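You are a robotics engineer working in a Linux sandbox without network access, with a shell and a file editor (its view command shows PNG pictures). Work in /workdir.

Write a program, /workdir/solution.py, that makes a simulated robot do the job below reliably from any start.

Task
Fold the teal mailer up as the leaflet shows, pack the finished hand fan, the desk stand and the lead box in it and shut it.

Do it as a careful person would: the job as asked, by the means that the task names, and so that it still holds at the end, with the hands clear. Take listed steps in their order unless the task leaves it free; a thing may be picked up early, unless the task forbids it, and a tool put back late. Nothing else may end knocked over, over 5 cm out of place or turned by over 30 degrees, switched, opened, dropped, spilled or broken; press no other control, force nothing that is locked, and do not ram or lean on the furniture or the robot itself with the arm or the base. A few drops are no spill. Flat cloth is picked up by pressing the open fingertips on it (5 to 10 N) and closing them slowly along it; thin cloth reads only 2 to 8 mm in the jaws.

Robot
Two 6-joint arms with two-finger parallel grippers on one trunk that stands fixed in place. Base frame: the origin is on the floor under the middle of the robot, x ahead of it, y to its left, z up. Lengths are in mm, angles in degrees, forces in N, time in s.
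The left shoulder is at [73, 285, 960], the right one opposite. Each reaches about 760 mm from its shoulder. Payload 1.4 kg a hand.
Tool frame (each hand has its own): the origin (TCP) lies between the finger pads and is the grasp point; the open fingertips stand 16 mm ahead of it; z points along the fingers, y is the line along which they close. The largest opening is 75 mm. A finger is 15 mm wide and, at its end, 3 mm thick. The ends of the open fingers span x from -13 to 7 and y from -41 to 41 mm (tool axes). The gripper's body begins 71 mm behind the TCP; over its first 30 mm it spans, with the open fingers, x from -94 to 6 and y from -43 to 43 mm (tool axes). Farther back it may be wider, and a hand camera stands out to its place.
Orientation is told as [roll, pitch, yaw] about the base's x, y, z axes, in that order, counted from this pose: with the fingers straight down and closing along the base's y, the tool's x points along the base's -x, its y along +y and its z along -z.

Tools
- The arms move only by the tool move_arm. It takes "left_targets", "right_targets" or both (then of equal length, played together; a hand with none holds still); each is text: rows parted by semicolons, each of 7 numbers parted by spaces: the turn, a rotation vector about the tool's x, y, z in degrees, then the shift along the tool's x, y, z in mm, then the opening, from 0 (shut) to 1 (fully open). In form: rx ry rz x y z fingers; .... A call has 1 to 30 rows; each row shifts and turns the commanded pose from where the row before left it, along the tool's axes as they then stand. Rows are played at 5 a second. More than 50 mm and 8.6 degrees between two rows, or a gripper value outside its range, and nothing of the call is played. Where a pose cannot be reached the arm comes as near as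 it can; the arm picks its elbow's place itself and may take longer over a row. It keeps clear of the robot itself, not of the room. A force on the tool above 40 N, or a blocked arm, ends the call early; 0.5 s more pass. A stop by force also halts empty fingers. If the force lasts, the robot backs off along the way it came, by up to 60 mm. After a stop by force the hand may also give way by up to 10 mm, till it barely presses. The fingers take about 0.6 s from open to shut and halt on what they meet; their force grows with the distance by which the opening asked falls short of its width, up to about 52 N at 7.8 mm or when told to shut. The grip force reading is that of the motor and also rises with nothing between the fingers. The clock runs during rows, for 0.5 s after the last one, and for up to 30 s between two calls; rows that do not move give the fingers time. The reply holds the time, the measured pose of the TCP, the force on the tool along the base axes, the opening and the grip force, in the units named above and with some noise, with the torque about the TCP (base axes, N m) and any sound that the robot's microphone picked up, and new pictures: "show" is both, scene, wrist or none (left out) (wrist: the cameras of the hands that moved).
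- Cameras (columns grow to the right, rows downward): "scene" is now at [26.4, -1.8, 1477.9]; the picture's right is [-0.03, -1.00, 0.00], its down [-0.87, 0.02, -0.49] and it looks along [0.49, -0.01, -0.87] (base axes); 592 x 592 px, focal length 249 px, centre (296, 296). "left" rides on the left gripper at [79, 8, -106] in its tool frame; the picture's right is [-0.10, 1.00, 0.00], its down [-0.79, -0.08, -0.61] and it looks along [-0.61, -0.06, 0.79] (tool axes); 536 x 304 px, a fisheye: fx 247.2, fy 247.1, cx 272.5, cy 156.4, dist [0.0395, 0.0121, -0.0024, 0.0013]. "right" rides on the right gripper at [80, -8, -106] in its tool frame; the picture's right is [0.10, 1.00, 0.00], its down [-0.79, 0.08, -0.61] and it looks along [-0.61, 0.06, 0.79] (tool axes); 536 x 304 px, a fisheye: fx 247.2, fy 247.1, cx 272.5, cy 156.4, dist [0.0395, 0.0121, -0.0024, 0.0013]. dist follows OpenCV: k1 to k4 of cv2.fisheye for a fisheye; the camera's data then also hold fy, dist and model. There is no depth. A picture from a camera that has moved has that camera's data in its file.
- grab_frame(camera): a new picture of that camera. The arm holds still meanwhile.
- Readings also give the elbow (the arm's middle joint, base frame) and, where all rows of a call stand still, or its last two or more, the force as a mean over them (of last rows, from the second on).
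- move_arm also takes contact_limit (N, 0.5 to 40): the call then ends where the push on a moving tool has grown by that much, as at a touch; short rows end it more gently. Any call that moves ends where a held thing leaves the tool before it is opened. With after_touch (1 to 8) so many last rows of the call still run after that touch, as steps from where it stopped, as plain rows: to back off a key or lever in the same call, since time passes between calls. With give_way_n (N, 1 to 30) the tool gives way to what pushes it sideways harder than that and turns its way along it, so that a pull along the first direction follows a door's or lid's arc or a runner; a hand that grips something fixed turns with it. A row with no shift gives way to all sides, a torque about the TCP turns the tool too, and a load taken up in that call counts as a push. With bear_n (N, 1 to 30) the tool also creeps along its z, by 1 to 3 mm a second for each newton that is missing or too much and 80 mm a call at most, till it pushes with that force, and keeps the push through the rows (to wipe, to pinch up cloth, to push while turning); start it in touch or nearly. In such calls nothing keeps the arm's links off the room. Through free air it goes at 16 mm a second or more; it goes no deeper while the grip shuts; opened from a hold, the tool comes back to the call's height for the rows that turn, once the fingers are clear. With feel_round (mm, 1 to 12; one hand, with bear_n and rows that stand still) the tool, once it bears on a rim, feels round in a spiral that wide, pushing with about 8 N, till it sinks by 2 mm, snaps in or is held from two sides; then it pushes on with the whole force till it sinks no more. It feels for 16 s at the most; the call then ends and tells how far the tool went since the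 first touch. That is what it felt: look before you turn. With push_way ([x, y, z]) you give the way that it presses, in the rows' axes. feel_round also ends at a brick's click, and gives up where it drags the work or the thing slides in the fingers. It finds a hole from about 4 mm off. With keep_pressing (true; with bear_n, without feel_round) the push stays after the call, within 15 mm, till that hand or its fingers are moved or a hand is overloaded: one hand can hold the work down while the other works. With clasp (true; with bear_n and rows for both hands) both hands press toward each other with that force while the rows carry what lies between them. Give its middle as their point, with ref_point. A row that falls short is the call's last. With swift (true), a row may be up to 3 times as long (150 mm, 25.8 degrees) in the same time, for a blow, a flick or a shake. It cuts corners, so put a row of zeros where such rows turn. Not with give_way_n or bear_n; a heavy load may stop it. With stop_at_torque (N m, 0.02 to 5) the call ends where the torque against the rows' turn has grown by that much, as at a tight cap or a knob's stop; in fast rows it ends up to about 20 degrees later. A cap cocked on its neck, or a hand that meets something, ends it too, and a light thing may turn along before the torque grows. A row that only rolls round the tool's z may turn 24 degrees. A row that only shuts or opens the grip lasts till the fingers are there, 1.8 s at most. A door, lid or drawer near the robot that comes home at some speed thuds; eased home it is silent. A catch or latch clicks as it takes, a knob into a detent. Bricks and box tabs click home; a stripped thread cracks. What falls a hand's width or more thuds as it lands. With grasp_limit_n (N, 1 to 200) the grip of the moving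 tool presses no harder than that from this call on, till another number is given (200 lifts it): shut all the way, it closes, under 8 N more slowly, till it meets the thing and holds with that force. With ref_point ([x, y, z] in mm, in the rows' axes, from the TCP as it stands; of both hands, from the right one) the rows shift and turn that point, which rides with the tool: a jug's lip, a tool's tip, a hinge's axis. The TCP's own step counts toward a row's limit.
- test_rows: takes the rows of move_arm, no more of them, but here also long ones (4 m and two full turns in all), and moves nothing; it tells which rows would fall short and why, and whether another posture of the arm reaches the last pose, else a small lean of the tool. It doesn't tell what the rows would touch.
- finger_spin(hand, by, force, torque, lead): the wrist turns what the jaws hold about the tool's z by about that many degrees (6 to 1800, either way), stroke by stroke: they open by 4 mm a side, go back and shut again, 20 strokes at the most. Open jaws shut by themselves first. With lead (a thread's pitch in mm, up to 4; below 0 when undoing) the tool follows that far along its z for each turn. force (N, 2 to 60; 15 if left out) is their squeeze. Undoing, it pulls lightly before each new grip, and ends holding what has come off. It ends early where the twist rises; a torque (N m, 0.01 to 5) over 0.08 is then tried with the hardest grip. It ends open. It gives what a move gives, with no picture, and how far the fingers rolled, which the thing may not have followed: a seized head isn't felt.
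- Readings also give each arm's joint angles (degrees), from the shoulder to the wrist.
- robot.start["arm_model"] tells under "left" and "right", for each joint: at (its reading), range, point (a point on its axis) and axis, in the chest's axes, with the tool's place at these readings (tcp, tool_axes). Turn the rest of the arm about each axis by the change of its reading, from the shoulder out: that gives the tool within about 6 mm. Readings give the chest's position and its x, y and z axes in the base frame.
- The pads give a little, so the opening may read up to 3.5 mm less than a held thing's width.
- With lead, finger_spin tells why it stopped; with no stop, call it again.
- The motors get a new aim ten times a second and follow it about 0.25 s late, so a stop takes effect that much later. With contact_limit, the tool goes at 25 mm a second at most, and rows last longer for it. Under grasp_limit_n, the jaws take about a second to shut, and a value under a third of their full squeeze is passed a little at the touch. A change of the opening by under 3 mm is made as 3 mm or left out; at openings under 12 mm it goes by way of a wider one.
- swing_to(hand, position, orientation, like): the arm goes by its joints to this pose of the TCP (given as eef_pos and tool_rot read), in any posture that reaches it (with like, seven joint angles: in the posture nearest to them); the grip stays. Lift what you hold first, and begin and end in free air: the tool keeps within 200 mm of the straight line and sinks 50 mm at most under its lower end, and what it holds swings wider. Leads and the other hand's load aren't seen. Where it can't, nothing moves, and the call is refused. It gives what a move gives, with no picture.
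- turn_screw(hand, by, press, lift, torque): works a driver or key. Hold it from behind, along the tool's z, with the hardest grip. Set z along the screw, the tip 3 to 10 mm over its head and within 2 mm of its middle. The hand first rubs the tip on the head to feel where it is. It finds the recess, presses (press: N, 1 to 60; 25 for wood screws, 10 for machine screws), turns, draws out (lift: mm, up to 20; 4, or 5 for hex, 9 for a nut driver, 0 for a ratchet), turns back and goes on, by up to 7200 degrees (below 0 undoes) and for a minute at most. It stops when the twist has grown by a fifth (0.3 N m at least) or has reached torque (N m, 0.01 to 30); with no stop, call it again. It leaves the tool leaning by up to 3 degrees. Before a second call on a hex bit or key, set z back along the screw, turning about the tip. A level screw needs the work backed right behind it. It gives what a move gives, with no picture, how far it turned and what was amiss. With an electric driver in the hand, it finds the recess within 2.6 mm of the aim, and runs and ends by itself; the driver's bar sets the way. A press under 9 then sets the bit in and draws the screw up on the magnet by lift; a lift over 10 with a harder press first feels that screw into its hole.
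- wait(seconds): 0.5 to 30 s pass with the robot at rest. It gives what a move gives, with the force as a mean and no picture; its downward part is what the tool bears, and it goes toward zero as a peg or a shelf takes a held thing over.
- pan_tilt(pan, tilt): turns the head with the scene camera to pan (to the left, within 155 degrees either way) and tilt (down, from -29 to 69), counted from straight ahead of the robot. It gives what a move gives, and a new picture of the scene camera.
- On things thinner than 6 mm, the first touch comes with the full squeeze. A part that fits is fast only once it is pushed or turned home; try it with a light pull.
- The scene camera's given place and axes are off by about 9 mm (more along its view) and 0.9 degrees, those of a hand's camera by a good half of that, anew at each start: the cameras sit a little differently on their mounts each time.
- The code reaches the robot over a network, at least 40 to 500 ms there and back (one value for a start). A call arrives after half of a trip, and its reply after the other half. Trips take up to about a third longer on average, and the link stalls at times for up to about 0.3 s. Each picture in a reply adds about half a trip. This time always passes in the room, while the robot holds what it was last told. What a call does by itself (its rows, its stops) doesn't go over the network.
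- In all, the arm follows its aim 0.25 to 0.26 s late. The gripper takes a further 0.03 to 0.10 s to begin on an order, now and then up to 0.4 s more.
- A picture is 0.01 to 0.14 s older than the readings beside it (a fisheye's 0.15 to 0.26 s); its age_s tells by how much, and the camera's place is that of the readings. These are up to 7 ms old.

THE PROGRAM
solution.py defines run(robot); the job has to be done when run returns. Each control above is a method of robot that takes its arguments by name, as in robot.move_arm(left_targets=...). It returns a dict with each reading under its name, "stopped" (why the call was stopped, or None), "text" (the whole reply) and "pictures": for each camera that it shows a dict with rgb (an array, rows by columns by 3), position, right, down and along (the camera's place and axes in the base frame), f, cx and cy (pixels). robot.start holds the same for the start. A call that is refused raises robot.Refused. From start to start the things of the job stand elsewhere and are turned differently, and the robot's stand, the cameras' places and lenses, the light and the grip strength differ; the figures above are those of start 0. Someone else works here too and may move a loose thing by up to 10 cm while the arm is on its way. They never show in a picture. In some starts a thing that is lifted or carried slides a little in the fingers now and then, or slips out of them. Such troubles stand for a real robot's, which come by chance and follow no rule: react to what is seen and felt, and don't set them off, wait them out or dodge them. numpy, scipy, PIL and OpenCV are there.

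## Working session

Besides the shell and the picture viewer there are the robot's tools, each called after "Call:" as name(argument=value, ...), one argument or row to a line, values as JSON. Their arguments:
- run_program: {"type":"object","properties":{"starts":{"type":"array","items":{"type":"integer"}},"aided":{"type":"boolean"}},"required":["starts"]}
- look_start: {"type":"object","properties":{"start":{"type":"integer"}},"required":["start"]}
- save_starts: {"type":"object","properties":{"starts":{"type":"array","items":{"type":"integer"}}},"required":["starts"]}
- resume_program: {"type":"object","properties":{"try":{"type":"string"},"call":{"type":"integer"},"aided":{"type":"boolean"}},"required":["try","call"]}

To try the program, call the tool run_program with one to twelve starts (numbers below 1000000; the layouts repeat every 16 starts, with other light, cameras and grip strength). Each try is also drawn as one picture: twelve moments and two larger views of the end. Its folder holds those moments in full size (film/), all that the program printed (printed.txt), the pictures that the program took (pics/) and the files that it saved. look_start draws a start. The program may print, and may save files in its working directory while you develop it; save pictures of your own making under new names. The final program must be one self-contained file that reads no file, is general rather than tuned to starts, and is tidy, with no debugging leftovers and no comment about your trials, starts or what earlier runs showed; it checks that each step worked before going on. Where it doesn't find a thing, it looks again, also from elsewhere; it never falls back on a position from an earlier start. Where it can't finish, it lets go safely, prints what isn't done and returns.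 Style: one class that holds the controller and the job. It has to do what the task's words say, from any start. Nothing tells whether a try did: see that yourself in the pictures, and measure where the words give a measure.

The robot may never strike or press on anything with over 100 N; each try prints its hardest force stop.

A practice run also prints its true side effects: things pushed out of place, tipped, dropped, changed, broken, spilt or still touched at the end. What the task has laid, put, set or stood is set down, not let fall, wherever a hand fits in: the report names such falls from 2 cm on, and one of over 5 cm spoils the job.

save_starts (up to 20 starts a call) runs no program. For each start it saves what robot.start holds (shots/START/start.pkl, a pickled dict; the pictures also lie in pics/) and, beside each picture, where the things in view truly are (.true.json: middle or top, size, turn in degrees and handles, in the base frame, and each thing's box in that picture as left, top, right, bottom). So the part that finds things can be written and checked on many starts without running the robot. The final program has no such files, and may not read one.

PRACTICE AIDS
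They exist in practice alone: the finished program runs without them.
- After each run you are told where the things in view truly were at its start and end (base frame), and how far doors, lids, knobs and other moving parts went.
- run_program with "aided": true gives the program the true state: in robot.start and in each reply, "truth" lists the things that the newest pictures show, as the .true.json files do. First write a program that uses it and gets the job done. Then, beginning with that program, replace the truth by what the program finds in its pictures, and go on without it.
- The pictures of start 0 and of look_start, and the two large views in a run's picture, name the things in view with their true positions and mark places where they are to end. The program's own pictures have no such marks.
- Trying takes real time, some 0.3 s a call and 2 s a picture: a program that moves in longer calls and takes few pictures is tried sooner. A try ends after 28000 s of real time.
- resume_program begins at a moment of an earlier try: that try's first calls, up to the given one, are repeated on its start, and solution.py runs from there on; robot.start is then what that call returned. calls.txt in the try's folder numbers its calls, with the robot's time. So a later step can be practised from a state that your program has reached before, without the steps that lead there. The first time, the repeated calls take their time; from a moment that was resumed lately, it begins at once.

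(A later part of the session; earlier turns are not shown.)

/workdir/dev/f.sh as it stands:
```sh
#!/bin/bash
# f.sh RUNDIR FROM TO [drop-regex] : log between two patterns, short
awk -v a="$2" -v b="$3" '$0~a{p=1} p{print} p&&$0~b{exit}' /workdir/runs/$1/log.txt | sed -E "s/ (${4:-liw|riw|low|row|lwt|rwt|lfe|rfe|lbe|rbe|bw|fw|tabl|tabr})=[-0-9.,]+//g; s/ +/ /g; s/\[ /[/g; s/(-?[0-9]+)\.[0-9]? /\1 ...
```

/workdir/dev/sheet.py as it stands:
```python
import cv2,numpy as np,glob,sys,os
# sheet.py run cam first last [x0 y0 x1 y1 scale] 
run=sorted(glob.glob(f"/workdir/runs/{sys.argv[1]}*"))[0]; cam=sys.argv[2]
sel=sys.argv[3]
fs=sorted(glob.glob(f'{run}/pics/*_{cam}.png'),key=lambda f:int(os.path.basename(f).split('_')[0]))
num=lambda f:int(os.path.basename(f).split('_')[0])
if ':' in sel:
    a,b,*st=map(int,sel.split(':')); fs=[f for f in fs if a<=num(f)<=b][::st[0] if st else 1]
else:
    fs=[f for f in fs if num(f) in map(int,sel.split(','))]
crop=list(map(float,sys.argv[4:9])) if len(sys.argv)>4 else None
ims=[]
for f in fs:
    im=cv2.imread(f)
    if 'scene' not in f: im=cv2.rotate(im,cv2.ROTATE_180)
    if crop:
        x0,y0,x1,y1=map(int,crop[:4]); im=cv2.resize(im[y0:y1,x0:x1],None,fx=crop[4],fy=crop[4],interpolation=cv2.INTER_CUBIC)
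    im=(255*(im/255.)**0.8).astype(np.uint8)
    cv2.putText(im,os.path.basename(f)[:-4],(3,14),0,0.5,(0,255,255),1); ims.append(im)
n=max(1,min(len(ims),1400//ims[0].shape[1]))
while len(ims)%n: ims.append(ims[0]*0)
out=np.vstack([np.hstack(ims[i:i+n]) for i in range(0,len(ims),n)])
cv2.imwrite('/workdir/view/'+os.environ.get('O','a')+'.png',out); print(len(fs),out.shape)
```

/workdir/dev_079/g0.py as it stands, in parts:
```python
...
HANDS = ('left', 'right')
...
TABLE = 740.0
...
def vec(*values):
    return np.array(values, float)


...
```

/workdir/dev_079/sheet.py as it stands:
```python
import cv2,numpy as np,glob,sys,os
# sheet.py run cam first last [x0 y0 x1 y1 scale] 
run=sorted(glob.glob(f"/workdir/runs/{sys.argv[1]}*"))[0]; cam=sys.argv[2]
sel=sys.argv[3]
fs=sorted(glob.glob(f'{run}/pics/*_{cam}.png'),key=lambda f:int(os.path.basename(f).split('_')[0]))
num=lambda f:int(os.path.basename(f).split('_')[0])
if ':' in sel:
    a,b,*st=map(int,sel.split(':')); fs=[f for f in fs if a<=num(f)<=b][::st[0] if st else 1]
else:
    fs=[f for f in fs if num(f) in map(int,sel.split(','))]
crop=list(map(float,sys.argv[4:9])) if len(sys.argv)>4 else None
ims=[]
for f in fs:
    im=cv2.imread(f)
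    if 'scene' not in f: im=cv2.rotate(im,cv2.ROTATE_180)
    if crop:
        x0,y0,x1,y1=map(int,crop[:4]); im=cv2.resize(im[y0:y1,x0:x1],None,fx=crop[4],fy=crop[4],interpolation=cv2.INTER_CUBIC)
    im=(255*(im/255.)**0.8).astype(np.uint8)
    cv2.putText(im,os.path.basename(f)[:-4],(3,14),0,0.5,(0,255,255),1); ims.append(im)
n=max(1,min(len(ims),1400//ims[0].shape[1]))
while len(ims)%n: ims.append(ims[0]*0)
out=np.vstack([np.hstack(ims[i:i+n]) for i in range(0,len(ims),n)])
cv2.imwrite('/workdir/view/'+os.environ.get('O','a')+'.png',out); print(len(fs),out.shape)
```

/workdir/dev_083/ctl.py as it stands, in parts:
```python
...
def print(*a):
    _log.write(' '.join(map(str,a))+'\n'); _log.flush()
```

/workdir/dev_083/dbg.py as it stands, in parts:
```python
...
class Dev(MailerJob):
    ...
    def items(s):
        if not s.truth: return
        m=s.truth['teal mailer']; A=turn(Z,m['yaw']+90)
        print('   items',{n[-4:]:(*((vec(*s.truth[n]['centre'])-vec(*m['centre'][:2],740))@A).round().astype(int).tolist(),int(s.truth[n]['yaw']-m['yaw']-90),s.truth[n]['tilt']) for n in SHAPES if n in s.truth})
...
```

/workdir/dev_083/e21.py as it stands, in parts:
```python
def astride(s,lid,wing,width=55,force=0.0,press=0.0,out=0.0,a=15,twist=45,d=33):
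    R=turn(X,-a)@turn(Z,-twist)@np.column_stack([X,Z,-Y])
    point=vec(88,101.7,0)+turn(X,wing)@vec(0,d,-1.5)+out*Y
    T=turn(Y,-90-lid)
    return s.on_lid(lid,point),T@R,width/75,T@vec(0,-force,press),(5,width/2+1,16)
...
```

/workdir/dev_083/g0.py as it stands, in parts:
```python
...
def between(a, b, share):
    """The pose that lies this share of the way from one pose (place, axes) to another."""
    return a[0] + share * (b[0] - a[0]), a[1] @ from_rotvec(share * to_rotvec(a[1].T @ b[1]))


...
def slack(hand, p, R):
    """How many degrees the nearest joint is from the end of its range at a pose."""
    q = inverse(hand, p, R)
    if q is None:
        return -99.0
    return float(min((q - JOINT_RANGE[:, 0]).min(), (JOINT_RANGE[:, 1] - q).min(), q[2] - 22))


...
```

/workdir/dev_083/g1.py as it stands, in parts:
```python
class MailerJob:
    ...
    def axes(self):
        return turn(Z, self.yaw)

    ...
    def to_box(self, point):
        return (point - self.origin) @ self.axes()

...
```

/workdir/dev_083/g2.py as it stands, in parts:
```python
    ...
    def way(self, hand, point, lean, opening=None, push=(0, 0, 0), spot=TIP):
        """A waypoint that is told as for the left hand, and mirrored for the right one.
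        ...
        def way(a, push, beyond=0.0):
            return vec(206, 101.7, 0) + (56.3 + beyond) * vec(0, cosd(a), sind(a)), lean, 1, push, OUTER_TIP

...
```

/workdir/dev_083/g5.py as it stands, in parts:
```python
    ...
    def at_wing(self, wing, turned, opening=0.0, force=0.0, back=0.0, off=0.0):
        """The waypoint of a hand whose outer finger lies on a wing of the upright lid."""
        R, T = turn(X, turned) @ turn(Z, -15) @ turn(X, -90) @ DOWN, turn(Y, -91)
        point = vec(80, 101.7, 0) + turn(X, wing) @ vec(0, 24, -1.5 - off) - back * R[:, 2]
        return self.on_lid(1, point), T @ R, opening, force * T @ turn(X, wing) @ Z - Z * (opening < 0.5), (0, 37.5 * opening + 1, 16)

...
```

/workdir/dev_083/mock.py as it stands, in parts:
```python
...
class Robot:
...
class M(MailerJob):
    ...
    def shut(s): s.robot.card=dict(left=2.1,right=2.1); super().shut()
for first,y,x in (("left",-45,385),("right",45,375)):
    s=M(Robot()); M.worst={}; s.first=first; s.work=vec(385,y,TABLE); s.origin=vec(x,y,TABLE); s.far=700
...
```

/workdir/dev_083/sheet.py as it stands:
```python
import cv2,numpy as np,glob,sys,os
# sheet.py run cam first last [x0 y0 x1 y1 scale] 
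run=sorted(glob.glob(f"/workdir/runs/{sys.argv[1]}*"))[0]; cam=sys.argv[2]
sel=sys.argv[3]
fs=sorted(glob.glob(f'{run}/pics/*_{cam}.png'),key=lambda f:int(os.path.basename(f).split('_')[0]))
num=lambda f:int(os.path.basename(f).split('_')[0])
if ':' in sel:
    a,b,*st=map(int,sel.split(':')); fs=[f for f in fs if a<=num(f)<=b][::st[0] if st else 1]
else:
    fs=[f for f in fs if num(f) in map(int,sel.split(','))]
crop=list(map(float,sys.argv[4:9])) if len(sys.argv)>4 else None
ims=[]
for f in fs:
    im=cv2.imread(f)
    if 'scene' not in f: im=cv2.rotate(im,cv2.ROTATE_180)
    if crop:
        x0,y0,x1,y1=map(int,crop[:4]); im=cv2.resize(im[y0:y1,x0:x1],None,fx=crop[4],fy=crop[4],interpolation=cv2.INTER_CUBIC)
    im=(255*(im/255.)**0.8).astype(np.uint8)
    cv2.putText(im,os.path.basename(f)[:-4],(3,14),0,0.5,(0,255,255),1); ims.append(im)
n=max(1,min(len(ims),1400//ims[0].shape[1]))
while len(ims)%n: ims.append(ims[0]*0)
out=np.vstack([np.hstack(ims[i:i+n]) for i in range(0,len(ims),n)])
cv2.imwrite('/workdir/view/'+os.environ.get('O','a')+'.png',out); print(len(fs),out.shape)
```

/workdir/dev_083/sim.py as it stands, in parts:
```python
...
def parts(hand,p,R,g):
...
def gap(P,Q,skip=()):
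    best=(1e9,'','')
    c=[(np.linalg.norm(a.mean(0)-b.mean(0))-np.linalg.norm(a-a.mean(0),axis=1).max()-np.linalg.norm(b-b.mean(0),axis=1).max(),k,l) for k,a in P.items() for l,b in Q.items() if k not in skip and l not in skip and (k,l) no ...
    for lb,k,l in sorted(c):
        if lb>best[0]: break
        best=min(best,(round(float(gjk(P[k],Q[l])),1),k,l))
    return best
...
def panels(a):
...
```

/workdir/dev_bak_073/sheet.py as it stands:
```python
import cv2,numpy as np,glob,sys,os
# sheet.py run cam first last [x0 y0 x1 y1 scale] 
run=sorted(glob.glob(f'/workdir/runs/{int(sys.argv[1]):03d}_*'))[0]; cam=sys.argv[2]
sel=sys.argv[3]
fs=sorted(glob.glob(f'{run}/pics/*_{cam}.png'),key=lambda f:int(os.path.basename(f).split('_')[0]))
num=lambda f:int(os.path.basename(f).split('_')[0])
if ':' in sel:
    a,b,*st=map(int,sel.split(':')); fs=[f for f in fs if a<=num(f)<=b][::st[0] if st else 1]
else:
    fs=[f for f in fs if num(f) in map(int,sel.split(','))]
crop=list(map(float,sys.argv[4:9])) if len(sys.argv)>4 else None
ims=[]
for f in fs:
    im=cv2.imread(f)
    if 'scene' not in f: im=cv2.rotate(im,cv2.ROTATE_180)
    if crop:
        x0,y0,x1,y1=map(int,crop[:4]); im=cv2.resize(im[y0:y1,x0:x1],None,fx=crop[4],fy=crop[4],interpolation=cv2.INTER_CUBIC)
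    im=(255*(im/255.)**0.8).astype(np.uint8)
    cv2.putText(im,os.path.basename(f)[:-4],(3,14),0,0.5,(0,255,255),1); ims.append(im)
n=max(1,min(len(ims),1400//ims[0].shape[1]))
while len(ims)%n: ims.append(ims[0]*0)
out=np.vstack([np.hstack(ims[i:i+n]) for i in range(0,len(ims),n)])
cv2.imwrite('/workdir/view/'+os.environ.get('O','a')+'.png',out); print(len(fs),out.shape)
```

```bash
cd /workdir; for s in 3 12 7 1 2 14 5; do echo "--- $s"; awk '/MARK back wall/{p=1} /MARK fold_sides/{exit} p' runs/083_start$s/log.txt | grep -E "\] (fw 90|dress|dressed|under|65|over|astride|squeezed|relaxed|ear left):|locate.*lid=|#" | sed -E 's/^\[[0-9]+ [0-9]+s\] //; s/: ([lr]) \[.*o=([0-9.]+) \| box [-0-9]+ [-0-9]+ [0-9]+ [-0-9]+ [0-9]+/ o\2/; s/ (low|row|lwing|rwing|tab.)=[-0-9.,]+//g; s/ +locate.*q [0-9.]+ [0-9.]+/L/' | awk '{printf "%s | ", $0} END{print ""}' | sed -E 's/ o(0.0|2.1)//g; s/ +/ /g' | cut -c1-1500; done
```

```text
--- 3
fw 90 o2.0 bw=74 fw=90 lbe=-8 | ear left bw=72 fw=88 rbe=83 | ear left bw=72 fw=88 rbe=83 rfe=96 | L back=72+0 lid=-0+2 right_wing=3+1 | dress o2.0 bw=92 fw=72 l=7 rbe=83 rfe=96 | L back=87+0 lid=1+1 | dressed bw=87 fw=70 lbe=-9 rfe=96 | under bw=86 fw=69 lbe=-9 lwt=4 rbe=83 rfe=96 | 65 bw=84 fw=70 rbe=86 rfe=96 riw=6 rwt=7 | over o74.9 bw=84 fw=89 rbe=90 rfe=96 riw=12 rwt=82 | astride o71.0 bw=85 fw=89 lbe=-9 rfe=96 riw=38 rwt=91 | squeezed o8.2 bw=86 fw=89 lbe=-9 rfe=90 riw=111 rwt=69 | # 274 heard: click, click | relaxed o8.6 bw=87 fw=89 lbe=-9 rfe=90 riw=96 rwt=85 | ear left fw=89 rbe=90 rfe=90 riw=96 rwt=85 | ear left fw=89 lfe=93 rbe=90 rfe=90 riw=96 rwt=85 | under bw=88 fw=89 lfe=93 rbe=90 rfe=90 riw=96 rwt=85 | 65 fw=89 lbe=99 lfe=93 liw=6 lwt=7 rfe=90 riw=95 rwt=85 | over o74.9 fw=89 lbe=99 lfe=93 liw=12 lwt=92 rbe=90 rfe=90 riw=95 rwt=85 |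 astride o71.0 fw=89 lbe=108 lfe=93 liw=56 lwt=64 rbe=90 rfe=90 riw=95 rwt=85 | squeezed o8.2 fw=89 lbe=90 lfe=90 liw=112 lwt=68 rfe=90 riw=95 rwt=86 | # 327 heard: click, click | relaxed o8.6 fw=89 lbe=90 lfe=90 liw=99 lwt=81 rfe=90 riw=95 rwt=86 | 
--- 12
fw 90 o2.2 bw=72 fw=90 l=3 rbe=-7 | ear left bw=72 fw=87 lbe=81 | ear left bw=72 fw=87 lbe=81 lfe=95 | L back=72+1 lid=4-1 left_wing=3-1 | dress o2.2 bw=92 fw=71 lbe=81 lfe=95 l=8 | L back=86+1 lid=6-0 | dressed bw=86 fw=69 lfe=95 rbe=-7 | under bw=86 fw=68 lbe=81 lfe=95 rbe=-7 rwt=4 | 65 bw=82 fw=70 lbe=85 lfe=95 liw=6 lwt=7 | over o75.1 bw=83 fw=89 lbe=89 lfe=95 liw=20 lwt=83 rbe=-7 | astride o71.0 bw=84 fw=89 lfe=94 liw=54 lwt=80 rbe=-7 | squeezed o8.4 bw=85 fw=89 lfe=90 liw=112 lwt=68 rbe=-7 | # 240 heard: click, click | relaxed o8.4 bw=87 fw=89 lfe=90 liw=99 lwt=81 rbe=-7 | ear left fw=89 lbe=90 lfe=90 liw=99 lwt=81 | ear left fw=89 lbe=90 lfe=90 liw=99 lwt=81 rfe=90 | under bw=88 fw=89 lbe=90 lfe=90 liw=99 lwt=81 rfe=90 | 65 fw=89 lfe=90 liw=99 lwt=82 rbe=93 rfe=90 riw=6 rwt=7 | over o75.1 fw=89 lfe=90 liw=99 lwt=82 rbe=93 rfe=90 riw=12 rwt=92 | astride o71.0 fw=89 lbe=90 lfe=90 liw=99 lwt=82 rbe=89 rfe=89 riw=66 rwt=67 | squeezed o8.6 fw=89 lbe=90 lfe=90 liw=99 lwt=82 rbe=90 rfe=90 riw=112 rwt=68 | # 295 heard: click, click | relaxed o8.9 fw=89 lbe=90 lfe=90 liw=99 lwt=82 rbe=90 rfe=90 riw=99 rwt=81 | 
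--- 7
fw 90 o2.0 bw=75 fw=90 lbe=-10 | ear left bw=75 fw=88 rbe=85 | ear left bw=75 fw=87 rbe=85 rfe=100 | L back=75+1 lid=1+0 right_wing=3+2 | dress o2.0 fw=73 l=7 rbe=85 rfe=100 | L back=89+1 lid=3+1 | dressed bw=89 fw=69 lbe=-10 l=3 rfe=100 | under bw=89 fw=68 lbe=-10 lwt=4 rbe=85 rfe=100 | 65 bw=87 fw=70 rbe=87 rfe=100 riw=6 rwt=6 | over o75.1 bw=87 fw=89 lbe=-10 rbe=89 rfe=99 riw=12 rwt=93 | astride o71.1 bw=87 fw=89 rbe=89 rfe=99 riw=53 rwt=71 | # 254 stopped in row 7 (right hand): the held thing left the tool; | # 255 stopped in row 1 (right hand): the held thing left the tool; | squeezed o8.2 bw=86 fw=89 rbe=90 rfe=90 riw=114 rwt=66 | # 262 heard: click, click | relaxed o8.5 bw=88 fw=89 rbe=90 rfe=90 riw=97 rwt=84 | ear left fw=89 rbe=90 rfe=90 riw=97 rwt=84 | ear left fw=89 lbe=97 lfe=102 rfe=90 riw=97 rwt=84 | under bw=88 fw=89 lfe=102 rfe=90 riw=97 rwt=84 | 65 fw=89 lbe=97 lfe=102 liw=6 lwt=6 rfe=90 riw=96 rwt=84 | over o75.1 fw=89 lbe=97 lfe=100 liw=11 lwt=93 rfe=90 riw=96 rwt=84 | astride o71.1 fw=91 lbe=92 lfe=95 liw=45 lwt=88 rfe=90 riw=96 rwt=84 | squeezed o8.5 fw=91 lbe=90 lfe=90 liw=110 lwt=71 rbe=90 rfe=90 riw=96 rwt=84 | # 315 heard: click, click | relaxed o8.5 fw=91 lbe=90 lfe=90 liw=100 lwt=80 rbe=90 rfe=90 riw=96 rwt=84 | 
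--- 1
fw 90 o2.2 bw=73 fw=90 | ear left bw=71 fw=88 rbe=85 | ear left bw=71 fw=88 rbe=85 rfe=90 | L back=71+0 lid=0+2 right_wing=5+1 | dress o2.2 bw=92 fw=72 l=8 rbe=85 rfe=90 | L back=86+1 lid=2+0 | dressed bw=86 fw=70 lbe=-8 rfe=90 | under bw=86 fw=68 lbe=-8 lwt=3 rbe=85 rfe=90 | 65 bw=84 fw=70 lbe=-8 rbe=86 rfe=90 riw=6 rwt=7 | over o74.9 bw=84 fw=89 lbe=-8 rbe=90 rfe=90 riw=13 rwt=84 | astride o71.3 bw=85 fw=89 lbe=-8 rfe=90 riw=38 rwt=91 | # 271 stopped in row 7 (right hand): the held thing left the tool; | squeezed o8.3 bw=86 fw=89 lbe=-8 rfe=90 riw=114 rwt=66 | # 278 heard: click, click | relaxed o8.6 bw=87 fw=90 lbe=-8 rfe=90 riw=98 rwt=82 | ear left fw=89 rbe=90 rfe=90 riw=98 rwt=82 | ear left fw=89 lfe=92 rbe=90 rfe=90 riw=98 rwt=82 | under bw=88 fw=89 lfe=92 rbe=90 rfe=90 riw=98 rwt=82 | 65 fw=89 lbe=90 lfe=92 liw=6 lwt=7 rfe=90 riw=98 rwt=83 | over o74.9 fw=89 lbe=90 lfe=91 liw=12 lwt=92 rfe=90 riw=98 rwt=83 | astride o70.9 fw=89 lbe=89 lfe=89 liw=68 lwt=64 rbe=90 rfe=90 riw=98 rwt=83 | # 327 stopped in row 7 (left hand): the held thing left the tool; | # 328 stopped in row 1 (left hand): the held thing left the tool; | squeezed o8.3 fw=89 lbe=90 lfe=90 liw=113 lwt=67 rbe=90 rfe=90 riw=97 rwt=83 | # 336 heard: click, click | relaxed o8.6 fw=89 lbe=90 lfe=90 liw=100 lwt=80 rbe=90 rfe=90 riw=98 rwt=83 | 
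--- 2
fw 90 bw=74 fw=90 rbe=-8 | ear left bw=71 fw=88 lbe=93 | ear left bw=71 fw=88 lbe=92 lfe=90 | L back=71+1 lid=-0+1 left_wing=5-3 | dress bw=92 fw=69 lbe=92 lfe=90 l=9 | L back=87+1 lid=2+1 | dressed bw=87 fw=69 lfe=90 rbe=-8 | under bw=87 fw=67 lbe=92 lfe=90 rbe=-8 rwt=3 | 65 bw=86 fw=70 lbe=92 lfe=90 liw=6 lwt=6 | over o74.8 bw=86 fw=89 lbe=91 lfe=90 liw=11 lwt=93 rbe=-8 | astride o71.6 bw=86 fw=89 liw=38 lwt=97 rbe=-8 | squeezed o8.4 bw=86 fw=89 lfe=90 liw=112 lwt=68 rbe=-8 | # 280 heard: click, click | relaxed o8.4 bw=88 fw=89 lfe=90 liw=99 lwt=81 rbe=-8 | ear left fw=89 lbe=90 lfe=90 liw=99 lwt=81 | ear left fw=89 lbe=90 lfe=90 liw=99 lwt=81 rfe=96 | under bw=88 fw=89 lbe=90 lfe=90 liw=99 lwt=81 rfe=96 | 65 fw=89 lfe=90 liw=99 lwt=81 rbe=98 rfe=96 riw=6 rwt=7 | over o75.0 fw=89 lfe=90 liw=99 lwt=81 rbe=96 rfe=96 riw=12 rwt=92 | astride o71.0 fw=89 lfe=90 liw=99 lwt=81 rbe=93 rfe=93 riw=60 rwt=74 | squeezed o8.4 fw=89 lfe=90 liw=99 lwt=82 rbe=90 rfe=90 riw=113 rwt=67 | # 335 heard: click, click | relaxed o8.6 fw=89 lfe=90 liw=99 lwt=82 rbe=90 rfe=90 riw=99 rwt=81 | 
--- 14
fw 90 bw=70 fw=90 l=3 rbe=-2 | ear left bw=71 fw=88 lbe=83 | ear left bw=71 fw=87 lbe=83 lfe=95 | L back=71+2 lid=4-1 left_wing=3+0 | dress fw=71 lbe=83 lfe=95 l=9 | L back=84+1 lid=5+0 | dressed bw=84 fw=70 lfe=95 rbe=-2 | under bw=83 fw=68 lbe=83 lfe=95 rbe=-2 rwt=4 | 65 bw=81 fw=70 lbe=84 lfe=95 liw=6 lwt=7 | over o75.0 bw=82 fw=89 lbe=89 lfe=95 liw=26 lwt=78 rbe=-2 | astride o71.0 bw=82 fw=89 lfe=95 liw=57 lwt=74 rbe=-2 | squeezed o8.2 bw=84 fw=89 lfe=90 liw=114 lwt=65 rbe=-2 | # 279 heard: click, click | relaxed o8.5 bw=87 fw=89 lfe=90 liw=100 lwt=80 rbe=-2 | ear left fw=89 lbe=90 lfe=90 liw=100 lwt=80 | ear left fw=89 lbe=90 lfe=90 liw=100 lwt=80 rfe=92 | under bw=88 fw=89 lbe=90 lfe=90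 liw=100 lwt=80 rfe=92 | 65 fw=89 lfe=90 liw=100 lwt=80 rbe=92 rfe=92 riw=6 rwt=7 | over o75.0 bw=88 fw=89 lfe=90 liw=100 lwt=80 rbe=90 rfe=92 riw=12 rwt=92 | astride o71.1 fw=89 lbe=90 lfe=90 liw=100 lwt=80 rbe=89 rfe=89 riw=63 rwt=70 | # 328 stopped in row 7 (right hand): the held thing left the tool; | squeezed o8.4 fw=89 lbe=90 lfe=90 liw=100 lwt=80 rbe=90 rfe=90 riw=114 rwt=66 | # 335 heard: click, click | relaxed o8.7 fw=89 lbe=90 lfe=90 liw=100 lwt=80 rbe=90 rfe=90 riw=100 rwt=80 | 
--- 5
fw 90 bw=70 fw=90 lbe=-3 l=3 | ear left bw=70 fw=89 rbe=86 | ear left bw=70 fw=89 rbe=86 rfe=98 | L back=70+2 lid=4-1 right_wing=3-0 | dress bw=92 fw=72 l=8 rbe=86 rfe=98 | L back=83+2 lid=5-1 | dressed bw=83 fw=70 lbe=-3 rfe=98 | under bw=82 fw=69 lbe=-3 lwt=3 rbe=86 rfe=98 | 65 bw=82 fw=71 lbe=-3 rbe=86 rfe=98 riw=6 rwt=7 | over o75.0 bw=82 fw=90 lbe=-3 l=5 rbe=91 rfe=98 riw=23 rwt=79 | astride o71.0 bw=83 fw=90 lbe=-3 l=5 rfe=96 riw=57 rwt=76 | squeezed o8.3 bw=84 fw=90 lbe=-3 rfe=90 riw=114 rwt=66 | # 234 heard: click, click stopped in row 2 (right hand): at 40 N ; | relaxed o8.5 bw=87 fw=90 lbe=-3 rfe=90 riw=99 rwt=81 | ear left fw=90 rbe=90 rfe=90 riw=99 rwt=81 | ear left fw=90 lfe=93 rbe=90 rfe=90 riw=99 rwt=81 | under bw=87 fw=90 lfe=93 rbe=90 rfe=90 riw=99 rwt=81 | 65 fw=90 lbe=96 lfe=93 liw=6 lwt=7 rfe=90 riw=99 rwt=81 | over o75.0 fw=90 lbe=92 lfe=93 liw=12 lwt=93 rfe=90 riw=99 rwt=81 | astride o71.1 fw=90 lbe=90 lfe=89 liw=57 lwt=77 rbe=90 rfe=90 riw=99 rwt=81 | squeezed o8.4 fw=90 lbe=90 lfe=90 liw=109 lwt=71 rbe=90 rfe=90 riw=99 rwt=81 | # 288 heard: click, click | relaxed o8.5 fw=90 lbe=90 lfe=90 liw=100 lwt=81 rbe=90 rfe=90 riw=99 rwt=81 | 
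```

```bash
cd /workdir; for s in 10 7; do echo "--- $s"; W=170 dev/f.sh 083_start$s "MARK prepare" "MARK back wall" "xx" | sed -E 's/ F=\[[^]]*\] o=[0-9]+//' | grep -v "^ carried"; done; grep -h "back wall turns" -o -r runs/083_start*/printed.txt | head -2
```

```text
--- 10
== MARK prepare call 113 t 162.1
 locate[115] d= [1 -0] 0 q 0.94 0.04 
[127 186s] pried: r [197 -99 47] e=[-8 53 22] | box 387 100 -4 0 rwing=8 
[129 188s] left: r [206 -164 17] e=[-0 4 -4] | box 387 100 -4 0 rwing=8 
[135 199s] scooped: r [203 -138 36] e=[-2 -7 4] | box 387 100 -4 0 rwing=45 
[138 203s] pinch: r [208 -119 20] e=[2 -4 -1] | box 387 100 -3 0 rwing=58 
 locate[141] d= [1 -0] -0 q 0.95 0.05 
[148 223s] bw 64: r [118 -123 141] e=[4 -1 6] | box 380 103 752 -6 4 bw=48 low=2 lwt=2 l=13 rwing=31 
 locate[151] d= [1 0] -0 q 0.93 0.03 back=20-3 lid=0+3 right_wing=31+1
[155 234s] wing again: r [191 -111 54] e=[1 2 1] | box 388 102 -4 0 bw=20 lwt=2 rwing=32 
[157 237s] bw 48 at 54 -2.0: r [150 -111 111] e=[-0 3 3] | box 384 101 746 -5 2 bw=43 lfe=2 low=2 lwt=2 l=5 rwing=23 
[159 239s] bw 72 at 73 -2.0: r [106 -114 133] e=[3 0 -0] | box 379 101 745 -7 2 bw=61 lwt=2 l=8 rwing=12 
[161 241s] bw 90 at 90 -1.9: r [65 -116 141] e=[1 -1 1] | box 376 101 743 -8 1 lwt=2 l=8 
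[163 245s] held: r [63 -116 141] e=[-0 -1 1] | box 376 101 743 -8 1 lwt=2 l=8 
[165 248s] back: r [151 -116 108] e=[0 -1 -0 ] | box 380 100 745 -7 2 bw=40 l=5 rwing=24 
 locate[167] d= [1 0] 0 q 0.92 0.03 back=40-6 lid=0+2 right_wing=15+4
 locate[169] d= [1 0] 0 q 0.92 0.03 back=36-3 lid=0+3 right_wing=15+3
[173 257s] wing again: r [155 -114 67 ] e=[-2 1 -3] | box 380 100 -7 0 bw=32 l=3 rwing=19 
[175 260s] bw 62 at 67 -2.0: r [110 -113 104] e=[-2 2 1] | box 376 101 744 -8 1 bw=60 rwing=17 
[177 262s] bw 86 at 87 -2.0: r [70 -117 112] e=[0 -1 -1 ] | box 370 102 -10 0 bw=76 l=4 
[179 264s] bw 110 at 109 -1.6: r [24 -115 111] e=[-0 1 4] | box 369 102 -10 0 l=5 rwing=-6 
[181 266s] bw 134 at 135 -2.0: r [-26 -112 88] e=[-13 4 4] | box 369 102 -10 0 l=-2 rwing=-12 
 # 182 right hand out of reach, row 8 (row 8: the arm would meet the robot's body; short by 7 mm and 3 degrees)
[183 269s] bw 158 at 151 0.8: r [-49 -111 61] e=[-0 -0 -0] | box 370 102 -10 0 lbe=-7 rbe=-7 rwing=-12 
[185 274s] held: r [-50 -111 59] e=[-1 -0 -1] | box 370 102 -10 0 lbe=-14 rbe=-14 rwing=-13 
[187 278s] back: r [58 -111 125] e=[-4 5 11] | box 371 102 746 -10 2 lfe=2 low=2 l=4 rwing=-4 
 locate[188] d= [3 0] 0 q 0.91 0.04 back=86-0 lid=4+1
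== MARK back wall call 188 t 277.8
--- 7
== MARK prepare call 99 t 182.9
 locate[101] d= [1 -0 ] 0 q 0.95 0.03 
[113 213s] pried: r [194 -104 38] e=[-11 48 13] | box 388 44 -4 0 rwing=9 
[115 216s] left: r [209 -162 21 ] e=[3 6 -0] | box 388 44 -4 0 rwing=9 
[121 230s] scooped: r [206 -139 33 ] e=[0 -9 0] | box 388 44 -4 0 rwing=40 
[124 235s] pinch: r [212 -119 24 ] e=[6 -4 1] | box 389 42 -3 0 rwing=57 
 locate[127] d= [2 0] 0 q 0.95 0.05 
[134 260s] bw 64: r [117 -125 144] e=[2 -2 9] | box 380 45 752 -6 4 bw=46 low=2 lwt=3 l=15 rwing=30 
 locate[137] d= [0 0] 0 q 0.93 0.03 back=20-2 lid=3+0 right_wing=31+1
[143 276s] wing again: r [186 -113 58] e=[-1 -0 2] | box 388 44 -3 0 bw=20 lwt=2 l=3 rwing=32 
[145 280s] bw 54 at 58 -1.5: r [138 -115 110] e=[-1 -1 -4] | box 384 43 743 -5 1 bw=46 lwt=2 l=9 rwing=22 
[147 283s] bw 72 at 73 -2.0: r [103 -119 124] e=[1 -4 -7] | box 379 44 -6 0 bw=59 lwt=2 l=10 rwing=12 
[149 286s] bw 90 at 88 -1.1: r [70 -120 134] e=[6 -4 -2] | box 378 44 -7 0 lwt=2 l=10 
[151 290s] held: r [67 -120 134] e=[4 -4 -2] | box 378 44 -7 0 lwt=2 l=10 
[153 294s] back: r [149 -119 102] e=[-0 -5 -3] | box 381 44 743 -6 1 bw=38 l=7 rwing=26 
 locate[155] d= [0 -0] -0 q 0.92 0.03 back=38-4 lid=4-0 right_wing=18+2
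 locate[157] d= [0 -0] -0 q 0.92 0.03 back=36-3 lid=4+1 right_wing=18+2
[162 309s] wing again: r [161 -113 79] e=[4 2 6] | box 381 43 -6 0 bw=33 l=5 rwing=19 
[164 313s] bw 68 at 73 -1.8: r [102 -117 117 ] e=[-3 -1 -1] | box 374 44 746 -8 2 bw=61 l=4 rwing=13 
[166 316s] bw 92 at 92 -1.8: r [59 -120 123] e=[0 -3 -2] | box 369 45 743 -10 1 l=7 rwing=-2 
[168 319s] bw 116 at 114 -1.1: r [10 -119 117] e=[0 -2 4] | box 367 46 -11 0 l=9 rwing=-7 
[170 323s] bw 140 at 141 -1.7: r [-45 -114 85] e=[-15 1 2] | box 368 46 -10 0 rwing=-13 
[172 326s] bw 158 at 154 -0.0: r [-60 -115 59] e=[-10 0 8] | box 370 45 -10 0 lbe=-12 rbe=-12 rwing=-15 
[174 332s] held: r [-64 -114 54] e=[-13 1 4 ] | box 370 45 -10 0 lbe=-37 rbe=-37 rwing=-16 
[176 337s] back: r [55 -111 137] e=[-7 5 12 ] | box 369 46 749 -10 4 lbe=-17 lfe=4 low=4 l=4 rbe=-17 rwing=-6 
 locate[177] d= [5 1] 1 q 0.91 0.05 back=61+22 lid=4+3
== MARK back wall call 177 t 336.8
```

```bash
cd /workdir; for s in 3 12 7 1 2 14 5 10; do echo "--- $s"; W=175 dev/f.sh 083_start$s "MARK prepare" "dressed" "xx" | grep -E -A3 "bw 1[56][0-9] at|tipped|dressed" | grep -E "bw 1[56]|held|#|tipped|dressed|front pinch" | sed -E 's/ o=[0-9]+//; s/^\[[0-9]+ [0-9]+s\] //'; done
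```

```text
--- 3
bw 158 at 151 1.9: r [-51 -111 62] e=[-8 4 15] F=[-3 -12 15] | box 361 60 -9 0 lbe=-9 l=10 rbe=-9 rwing=-16 
held: r [-51 -112 56] e=[-9 3 9] F=[-8 -9 15] | box 362 60 -9 0 lbe=-30 l=2 rbe=-30 rwing=-18 
tipped: r [156 -113 80] e=[4 1 2] F=[-4 0 -0] | box 367 51 780 4 34 bw=70 lbe=-3 rbe=-9 rwing=27 
front pinch: l [-54 52 113] e=[9 -9 13] F=[1 -0 -0] | box 365 50 787 4 41 bw=75 fw=12 rbe=-9 rwing=27 
dressed: r [-4 -277 119] e=[-3 2 -0] F=[0 0 0] | box 374 56 1 0 bw=87 fw=70 lbe=-9 rfe=96 
--- 12
bw 158 at 153 2.3: l [-58 113 60] e=[-15 -2 13] F=[-4 11 15] | box 367 -45 9 0 lbe=-8 lwing=-15 rbe=-8 
held: l [-62 113 55] e=[-19 -2 8] F=[-5 7 14] | box 367 -45 9 0 lbe=-25 lwing=-16 rbe=-25 
tipped: l [153 118 80] e=[1 3 2 ] F=[-3 -0 0] | box 364 -36 782 -5 36 bw=69 lbe=-8 lwing=27 l=2 rbe=-3 
front pinch: r [-53 -54 116] e=[6 7 12 ] F=[0 -0 -1] | box 362 -37 790 -5 43 bw=73 fw=10 lbe=-8 lwing=27 l=3 
dressed: l [-2 277 122] e=[-2 -1 2] F=[-0 -0 1 ] | box 372 -43 -1 0 bw=86 fw=69 lfe=95 rbe=-7 
--- 7
bw 158 at 154 -0.0: r [-60 -115 59] e=[-10 0 8] F=[-3 -7 25 ] | box 370 45 -10 0 lbe=-12 rbe=-12 rwing=-15 
held: r [-64 -114 54] e=[-13 1 4 ] F=[-0 -4 18] | box 370 45 -10 0 lbe=-37 rbe=-37 rwing=-16 
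tipped: r [152 -114 80] e=[-0 0 2] F=[-4 -0 0] | box 359 42 782 4 36 bw=70 lbe=-3 rbe=-9 rwing=26 
front pinch: l [-53 52 115] e=[8 -8 11] F=[-0 -0 -1] | box 360 41 787 4 42 bw=75 fw=11 rbe=-9 rwing=27 
dressed: r [-4 -281 120] e=[-1 -0 0] F=[-0 -0 0] | box 373 46 1 0 bw=89 fw=69 lbe=-10 l=3 rfe=100 
--- 1
bw 158 at 151 1.5: r [-40 -115 56] e=[-3 1 11] F=[-3 -5 13 ] | box 377 59 -2 0 lbe=-10 rbe=-10 rwing=-11 
held: r [-45 -115 50] e=[-8 0 5] F=[-1 -4 12] | box 377 59 -2 0 lbe=-28 rbe=-28 rwing=-11 
tipped: r [153 -114 80] e=[1 1 2 ] F=[-5 0 1] | box 375 58 780 3 32 bw=70 lbe=-3 l=-2 rbe=-10 rwing=25 
front pinch: l [-57 54 110] e=[9 -7 13] F=[0 -1 -0] | box 372 56 786 3 39 bw=74 fw=14 lbe=-2 rbe=-10 rwing=26 
dressed: r [-3 -278 120] e=[-0 2 0] F=[-0 0 0] | box 375 58 1 0 bw=86 fw=70 lbe=-8 rfe=90 rwing=3 
--- 2
bw 158 at 151 1.8: l [-37 116 54] e=[-2 0 10] F=[-3 9 13] | box 375 -41 4 0 lbe=-11 lwing=-11 rbe=-11 
held: l [-42 117 47] e=[-8 1 3] F=[-2 8 12 ] | box 375 -41 4 0 lbe=-29 lwing=-12 rbe=-29 
tipped: l [152 113 77] e=[0 -1 -0] F=[-4 1 0] | box 375 -45 782 -3 34 bw=70 lbe=-11 lwing=26 l=-2 rbe=-3 
front pinch: r [-55 -56 109] e=[8 4 9] F=[-1 -0 0] | box 376 -45 786 -4 39 bw=75 fw=14 lbe=-11 lwing=26 l=-2 row=2 
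dressed: l [-2 277 119] e=[-2 -2 -0] F=[0 -0 1 ] | box 378 -47 -1 0 bw=87 fw=69 lfe=90 lwing=3 rbe=-8 
--- 14
bw 158 at 154 0.3: l [-63 111 61] e=[-13 -4 11] F=[-1 8 10] | box 363 -43 6 0 lbe=-7 lwing=-14 rbe=-8 
held: l [-64 111 59] e=[-14 -4 9] F=[-0 7 10] | box 363 -43 6 0 lbe=-17 lwing=-14 rbe=-17 
tipped: l [152 115 78] e=[-0 0 0] F=[-3 0 0] | box 356 -36 781 -4 35 bw=66 lbe=-4 lwing=27 l=3 rbe=-2 
front pinch: r [-56 -54 114] e=[5 7 12] F=[-0 0 -0] | box 356 -36 786 -4 41 bw=71 fw=12 lbe=-4 lwing=27 l=3 
dressed: l [-2 279 119] e=[-1 -1 -0] F=[-0 -0 0] | box 369 -48 -1 0 bw=84 fw=70 lfe=95 rbe=-2 
--- 5
bw 158 at 153 0.6: r [-53 -110 57] e=[-12 5 11] F=[-4 -6 12 ] | box 365 40 -5 0 lbe=-8 rbe=-8 rwing=-13 
held: r [-54 -109 55] e=[-13 6 9] F=[-1 -5 10] | box 365 40 -5 0 lbe=-18 rbe=-18 rwing=-13 
tipped: r [154 -115 77] e=[2 -0 -0] F=[-3 0 0] | box 366 37 785 5 36 bw=67 l=3 rbe=-5 rwing=26 
front pinch: l [-53 55 114] e=[8 -5 11] F=[0 -0 -0] | box 366 38 790 5 40 bw=71 fw=13 low=2 l=2 rbe=-5 rwing=26 
dressed: r [1 -278 120] e=[0 1 0] F=[0 0 0] | box 378 45 1 0 bw=83 fw=70 lbe=-3 rfe=98 
--- 10
bw 158 at 151 0.8: r [-49 -111 61] e=[-0 -0 -0] F=[-3 -4 11] | box 370 102 -10 0 lbe=-7 rbe=-7 rwing=-12 
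held: r [-50 -111 59] e=[-1 -0 -1] F=[-2 -2 8] | box 370 102 -10 0 lbe=-14 rbe=-14 rwing=-13 
tipped: r [154 -114 80] e=[2 0 2] F=[-3 -0 0] | box 372 100 777 2 30 bw=66 rwing=25 
front pinch: l [-59 52 103] e=[11 -8 13] F=[0 -1 -0] | box 371 97 782 2 36 bw=72 fw=16 rwing=27 
dressed: r [-1 -279 122] e=[-0 0 2] F=[0 0 0] | box 378 99 1 0 bw=82 fw=69 rfe=99 rwing=3 
```

```bash
cd /workdir; cat > /tmp/m4.py <<'EOF'
src=open('/workdir/dev/mock.py').read()
src=src[:src.index("for first,y,x in")]
exec(src)
s=M(Robot()); s.origin=vec(428,-20,TABLE); s.yaw=0
def clr(w,h,wing):
    A=dict(fw=90,bw=90,low=90,lwt=90,liw=90,row=90,rwt=90,riw=90,lid=0,tf=67,llw=wing,rlw=wing)
    Q={k:v@s.axes().T+s.origin for k,v in panels(A).items() if k in('lid','tf','llw','rlw')}
    return gap(parts(h,w[0],w[1],w[2]),Q)
pts=[s.at_wing(70,62,0.5,off=8),s.at_wing(58,50,0.6,off=21,back=55),s.astride(2,65,out=45),s.astride(2,65,force=1),s.astride(2,80,force=3)]
for h in ('right',):
  W=[s.way(h,*p) for p in pts]
  for wing in (45,55,65):
    print(wing)
    for a,b in zip(W,W[1:]):
        print('   ',[clr((*between(a,b,t),b[2]),h,wing) for t in (0,.2,.4,.6,.8)])
EOF
python3 /tmp/m4.py | tr -d "'"
```

```text
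45
    [(0.0, f-, rlw), (0.0, f-, rlw), (1.2, f-, rlw), (5.5, f-, rlw), (14.8, f-, rlw)]
    [(28.1, f-, rlw), (19.8, f+, rlw), (0.0, f+, rlw), (6.9, f+, rlw), (24.5, f-, rlw)]
    [(19.1, f-, rlw), (10.6, f-, rlw), (3.7, f-, rlw), (0.0, f-, rlw), (0.0, f-, rlw)]
    [(0.0, f-, rlw), (0.0, f-, rlw), (0.0, f-, rlw), (0.0, f-, rlw), (0.0, f-, rlw)]
55
    [(0.0, f-, rlw), (5.9, f-, rlw), (10.9, f-, rlw), (15.1, f-, rlw), (21.6, f-, rlw)]
    [(34.4, f-, rlw), (11.5, f+, rlw), (0.0, f+, rlw), (12.9, f+, rlw), (31.1, f+, rlw)]
    [(28.2, f-, rlw), (20.2, f-, rlw), (12.9, f-, rlw), (5.5, f-, rlw), (0.0, f-, rlw)]
    [(0.0, f-, rlw), (0.0, f-, rlw), (0.0, f-, rlw), (0.0, f-, rlw), (0.0, f-, rlw)]
65
    [(8.1, f-, rlw), (13.7, f-, rlw), (19.2, f-, rlw), (17.2, f+, rlw), (19.1, f+, rlw)]
    [(30.3, f+, rlw), (8.9, f+, rlw), (4.2, f+, rlw), (18.5, f+, rlw), (33.8, f+, rlw)]
    [(37.9, f-, rlw), (29.8, f-, rlw), (21.6, f-, rlw), (13.5, f-, rlw), (5.3, f-, rlw)]
    [(0.0, f-, rlw), (0.0, f-, rlw), (0.0, f-, rlw), (0.0, f-, rlw), (0.0, f-, rlw)]
```

```bash
cd /workdir; cat >> /tmp/m4.py <<'EOF'
print('====')
for via in ([s.astride(2,65,out=85)],[s.at_wing(25,30,0.6,off=21,back=75),s.astride(2,65,out=80)],[((0,230,150),s.at_wing(40,40)[1],0.7)]):
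  pts=[s.at_wing(58,50,0.6,off=21,back=55),*via,s.astride(2,65,out=45)]
  W=[s.way('right',*p) for p in pts]
  print([round(slack(h,*s.way(h,*p)[:2])) for p in pts for h in HANDS])
  for wing in (40,55,65):
    print(wing,[min(clr((*between(a,b,t),b[2]),'right',wing) for t in np.linspace(0,1,9)) for a,b in zip(W,W[1:])])
EOF
python3 /tmp/m4.py | tr -d "'" | sed -n '/====/,$p'
```

```text
====
[18, 17, 6, -1, 12, 6]
40 [(4.5, f+, rlw), (15.1, f-, rlw)]
55 [(7.9, f+, rlw), (28.2, f-, rlw)]
65 [(12.4, f+, rlw), (37.9, f-, rlw)]
[18, 17, 30, 24, 7, 0, 12, 6]
40 [(24.7, f-, rlw), (21.8, f+, rlw), (15.1, f-, rlw)]
55 [(29.8, f+, rlw), (31.5, f+, rlw), (28.2, f-, rlw)]
65 [(27.8, f+, rlw), (39.6, f+, rlw), (37.9, f-, rlw)]
[18, 17, 23, 26, 12, 6]
40 [(25.9, f-, rlw), (15.1, f-, rlw)]
55 [(33.4, f-, rlw), (28.2, f-, rlw)]
65 [(29.6, f+, rlw), (37.9, f-, rlw)]
```

```bash
cd /workdir; cat > /tmp/m5.py <<'EOF'
src=open('/tmp/m4.py').read(); exec(src[:src.index("pts=[")])
pts=[((0, 270, 170), (45, 10, 20), 0.6),s.astride(2,65,out=45),s.astride(2,65,force=1),s.astride(2,80,force=3)]
W=[s.way('right',*p) for p in pts]
for wing in (43,47,55,62):
    print(wing)
    for a,b in zip(W,W[1:]): print('   ',[clr((*between(a,b,t),b[2]),'right',wing) for t in (0,.2,.4,.6,.8,.9)])
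for p,w in zip(pts,W): print(s.to_box(w[0]).round(), (s.axes().T@w[1]).round(2).T.tolist())
EOF
python3 /tmp/m5.py | tr -d "'"; python3 dev/sheet.py 083_start14 scene 475,478,480,482 200 150 420 340 3
```

```text
43
    [(111.8, f+, rlw), (85.0, f+, rlw), (60.7, f+, rlw), (45.1, f+, rlw), (43.8, f+, rlw), (31.0, f-, rlw)]
    [(17.5, f-, rlw), (8.8, f-, rlw), (1.8, f-, rlw), (0.0, f-, rlw), (0.0, f-, rlw), (0.0, f-, rlw)]
    [(0.0, f-, rlw), (0.0, f-, rlw), (0.0, f-, rlw), (0.0, f-, rlw), (0.0, f-, rlw), (0.0, f-, rlw)]
47
    [(113.6, f+, rlw), (87.3, f+, rlw), (63.3, f+, rlw), (48.8, f+, rlw), (46.7, f+, rlw), (33.9, f-, rlw)]
    [(20.8, f-, rlw), (12.5, f-, rlw), (5.5, f-, rlw), (0.0, f-, rlw), (0.0, f-, rlw), (0.0, f-, rlw)]
    [(0.0, f-, rlw), (0.0, f-, rlw), (0.0, f-, rlw), (0.0, f-, rlw), (0.0, f-, rlw), (0.0, f-, rlw)]
55
    [(118.0, f+, rlw), (92.8, f+, rlw), (69.5, f+, rlw), (56.4, f+, rlw), (51.8, f+, rlw), (40.5, f-, rlw)]
    [(28.2, f-, rlw), (20.2, f-, rlw), (12.9, f-, rlw), (5.5, f-, rlw), (0.0, f-, rlw), (0.0, f-, rlw)]
    [(0.0, f-, rlw), (0.0, f-, rlw), (0.0, f-, rlw), (0.0, f-, rlw), (0.0, f-, rlw), (0.0, f-, rlw)]
62
    [(122.8, f+, rlw), (98.3, f+, rlw), (75.6, f+, rlw), (62.5, f+, rlw), (55.3, f+, rlw), (47.0, f-, rlw)]
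    [(35.0, f-, rlw), (27.0, f-, rlw), (19.1, f-, rlw), (11.1, f-, rlw), (3.2, f-, rlw), (0.0, f-, rlw)]
    [(0.0, f-, rlw), (0.0, f-, rlw), (0.0, f-, rlw), (0.0, f-, rlw), (0.0, f-, rlw), (0.0, f-, rlw)]
[  -3. -281.  181.] [[-0.9, -0.18, -0.39], [-0.4, 0.69, 0.61], [0.16, 0.7, -0.69]]
[  63. -169.  162.] [[-0.21, 0.68, 0.7], [0.97, 0.26, 0.03], [-0.16, 0.68, -0.71]]
[  63. -124.  162.] [[-0.21, 0.68, 0.7], [0.97, 0.26, 0.03], [-0.16, 0.68, -0.71]]
[  60. -116.  162.] [[-0.21, 0.68, 0.7], [0.97, 0.26, 0.03], [-0.16, 0.68, -0.71]]
4 (1140, 1320, 3)
```

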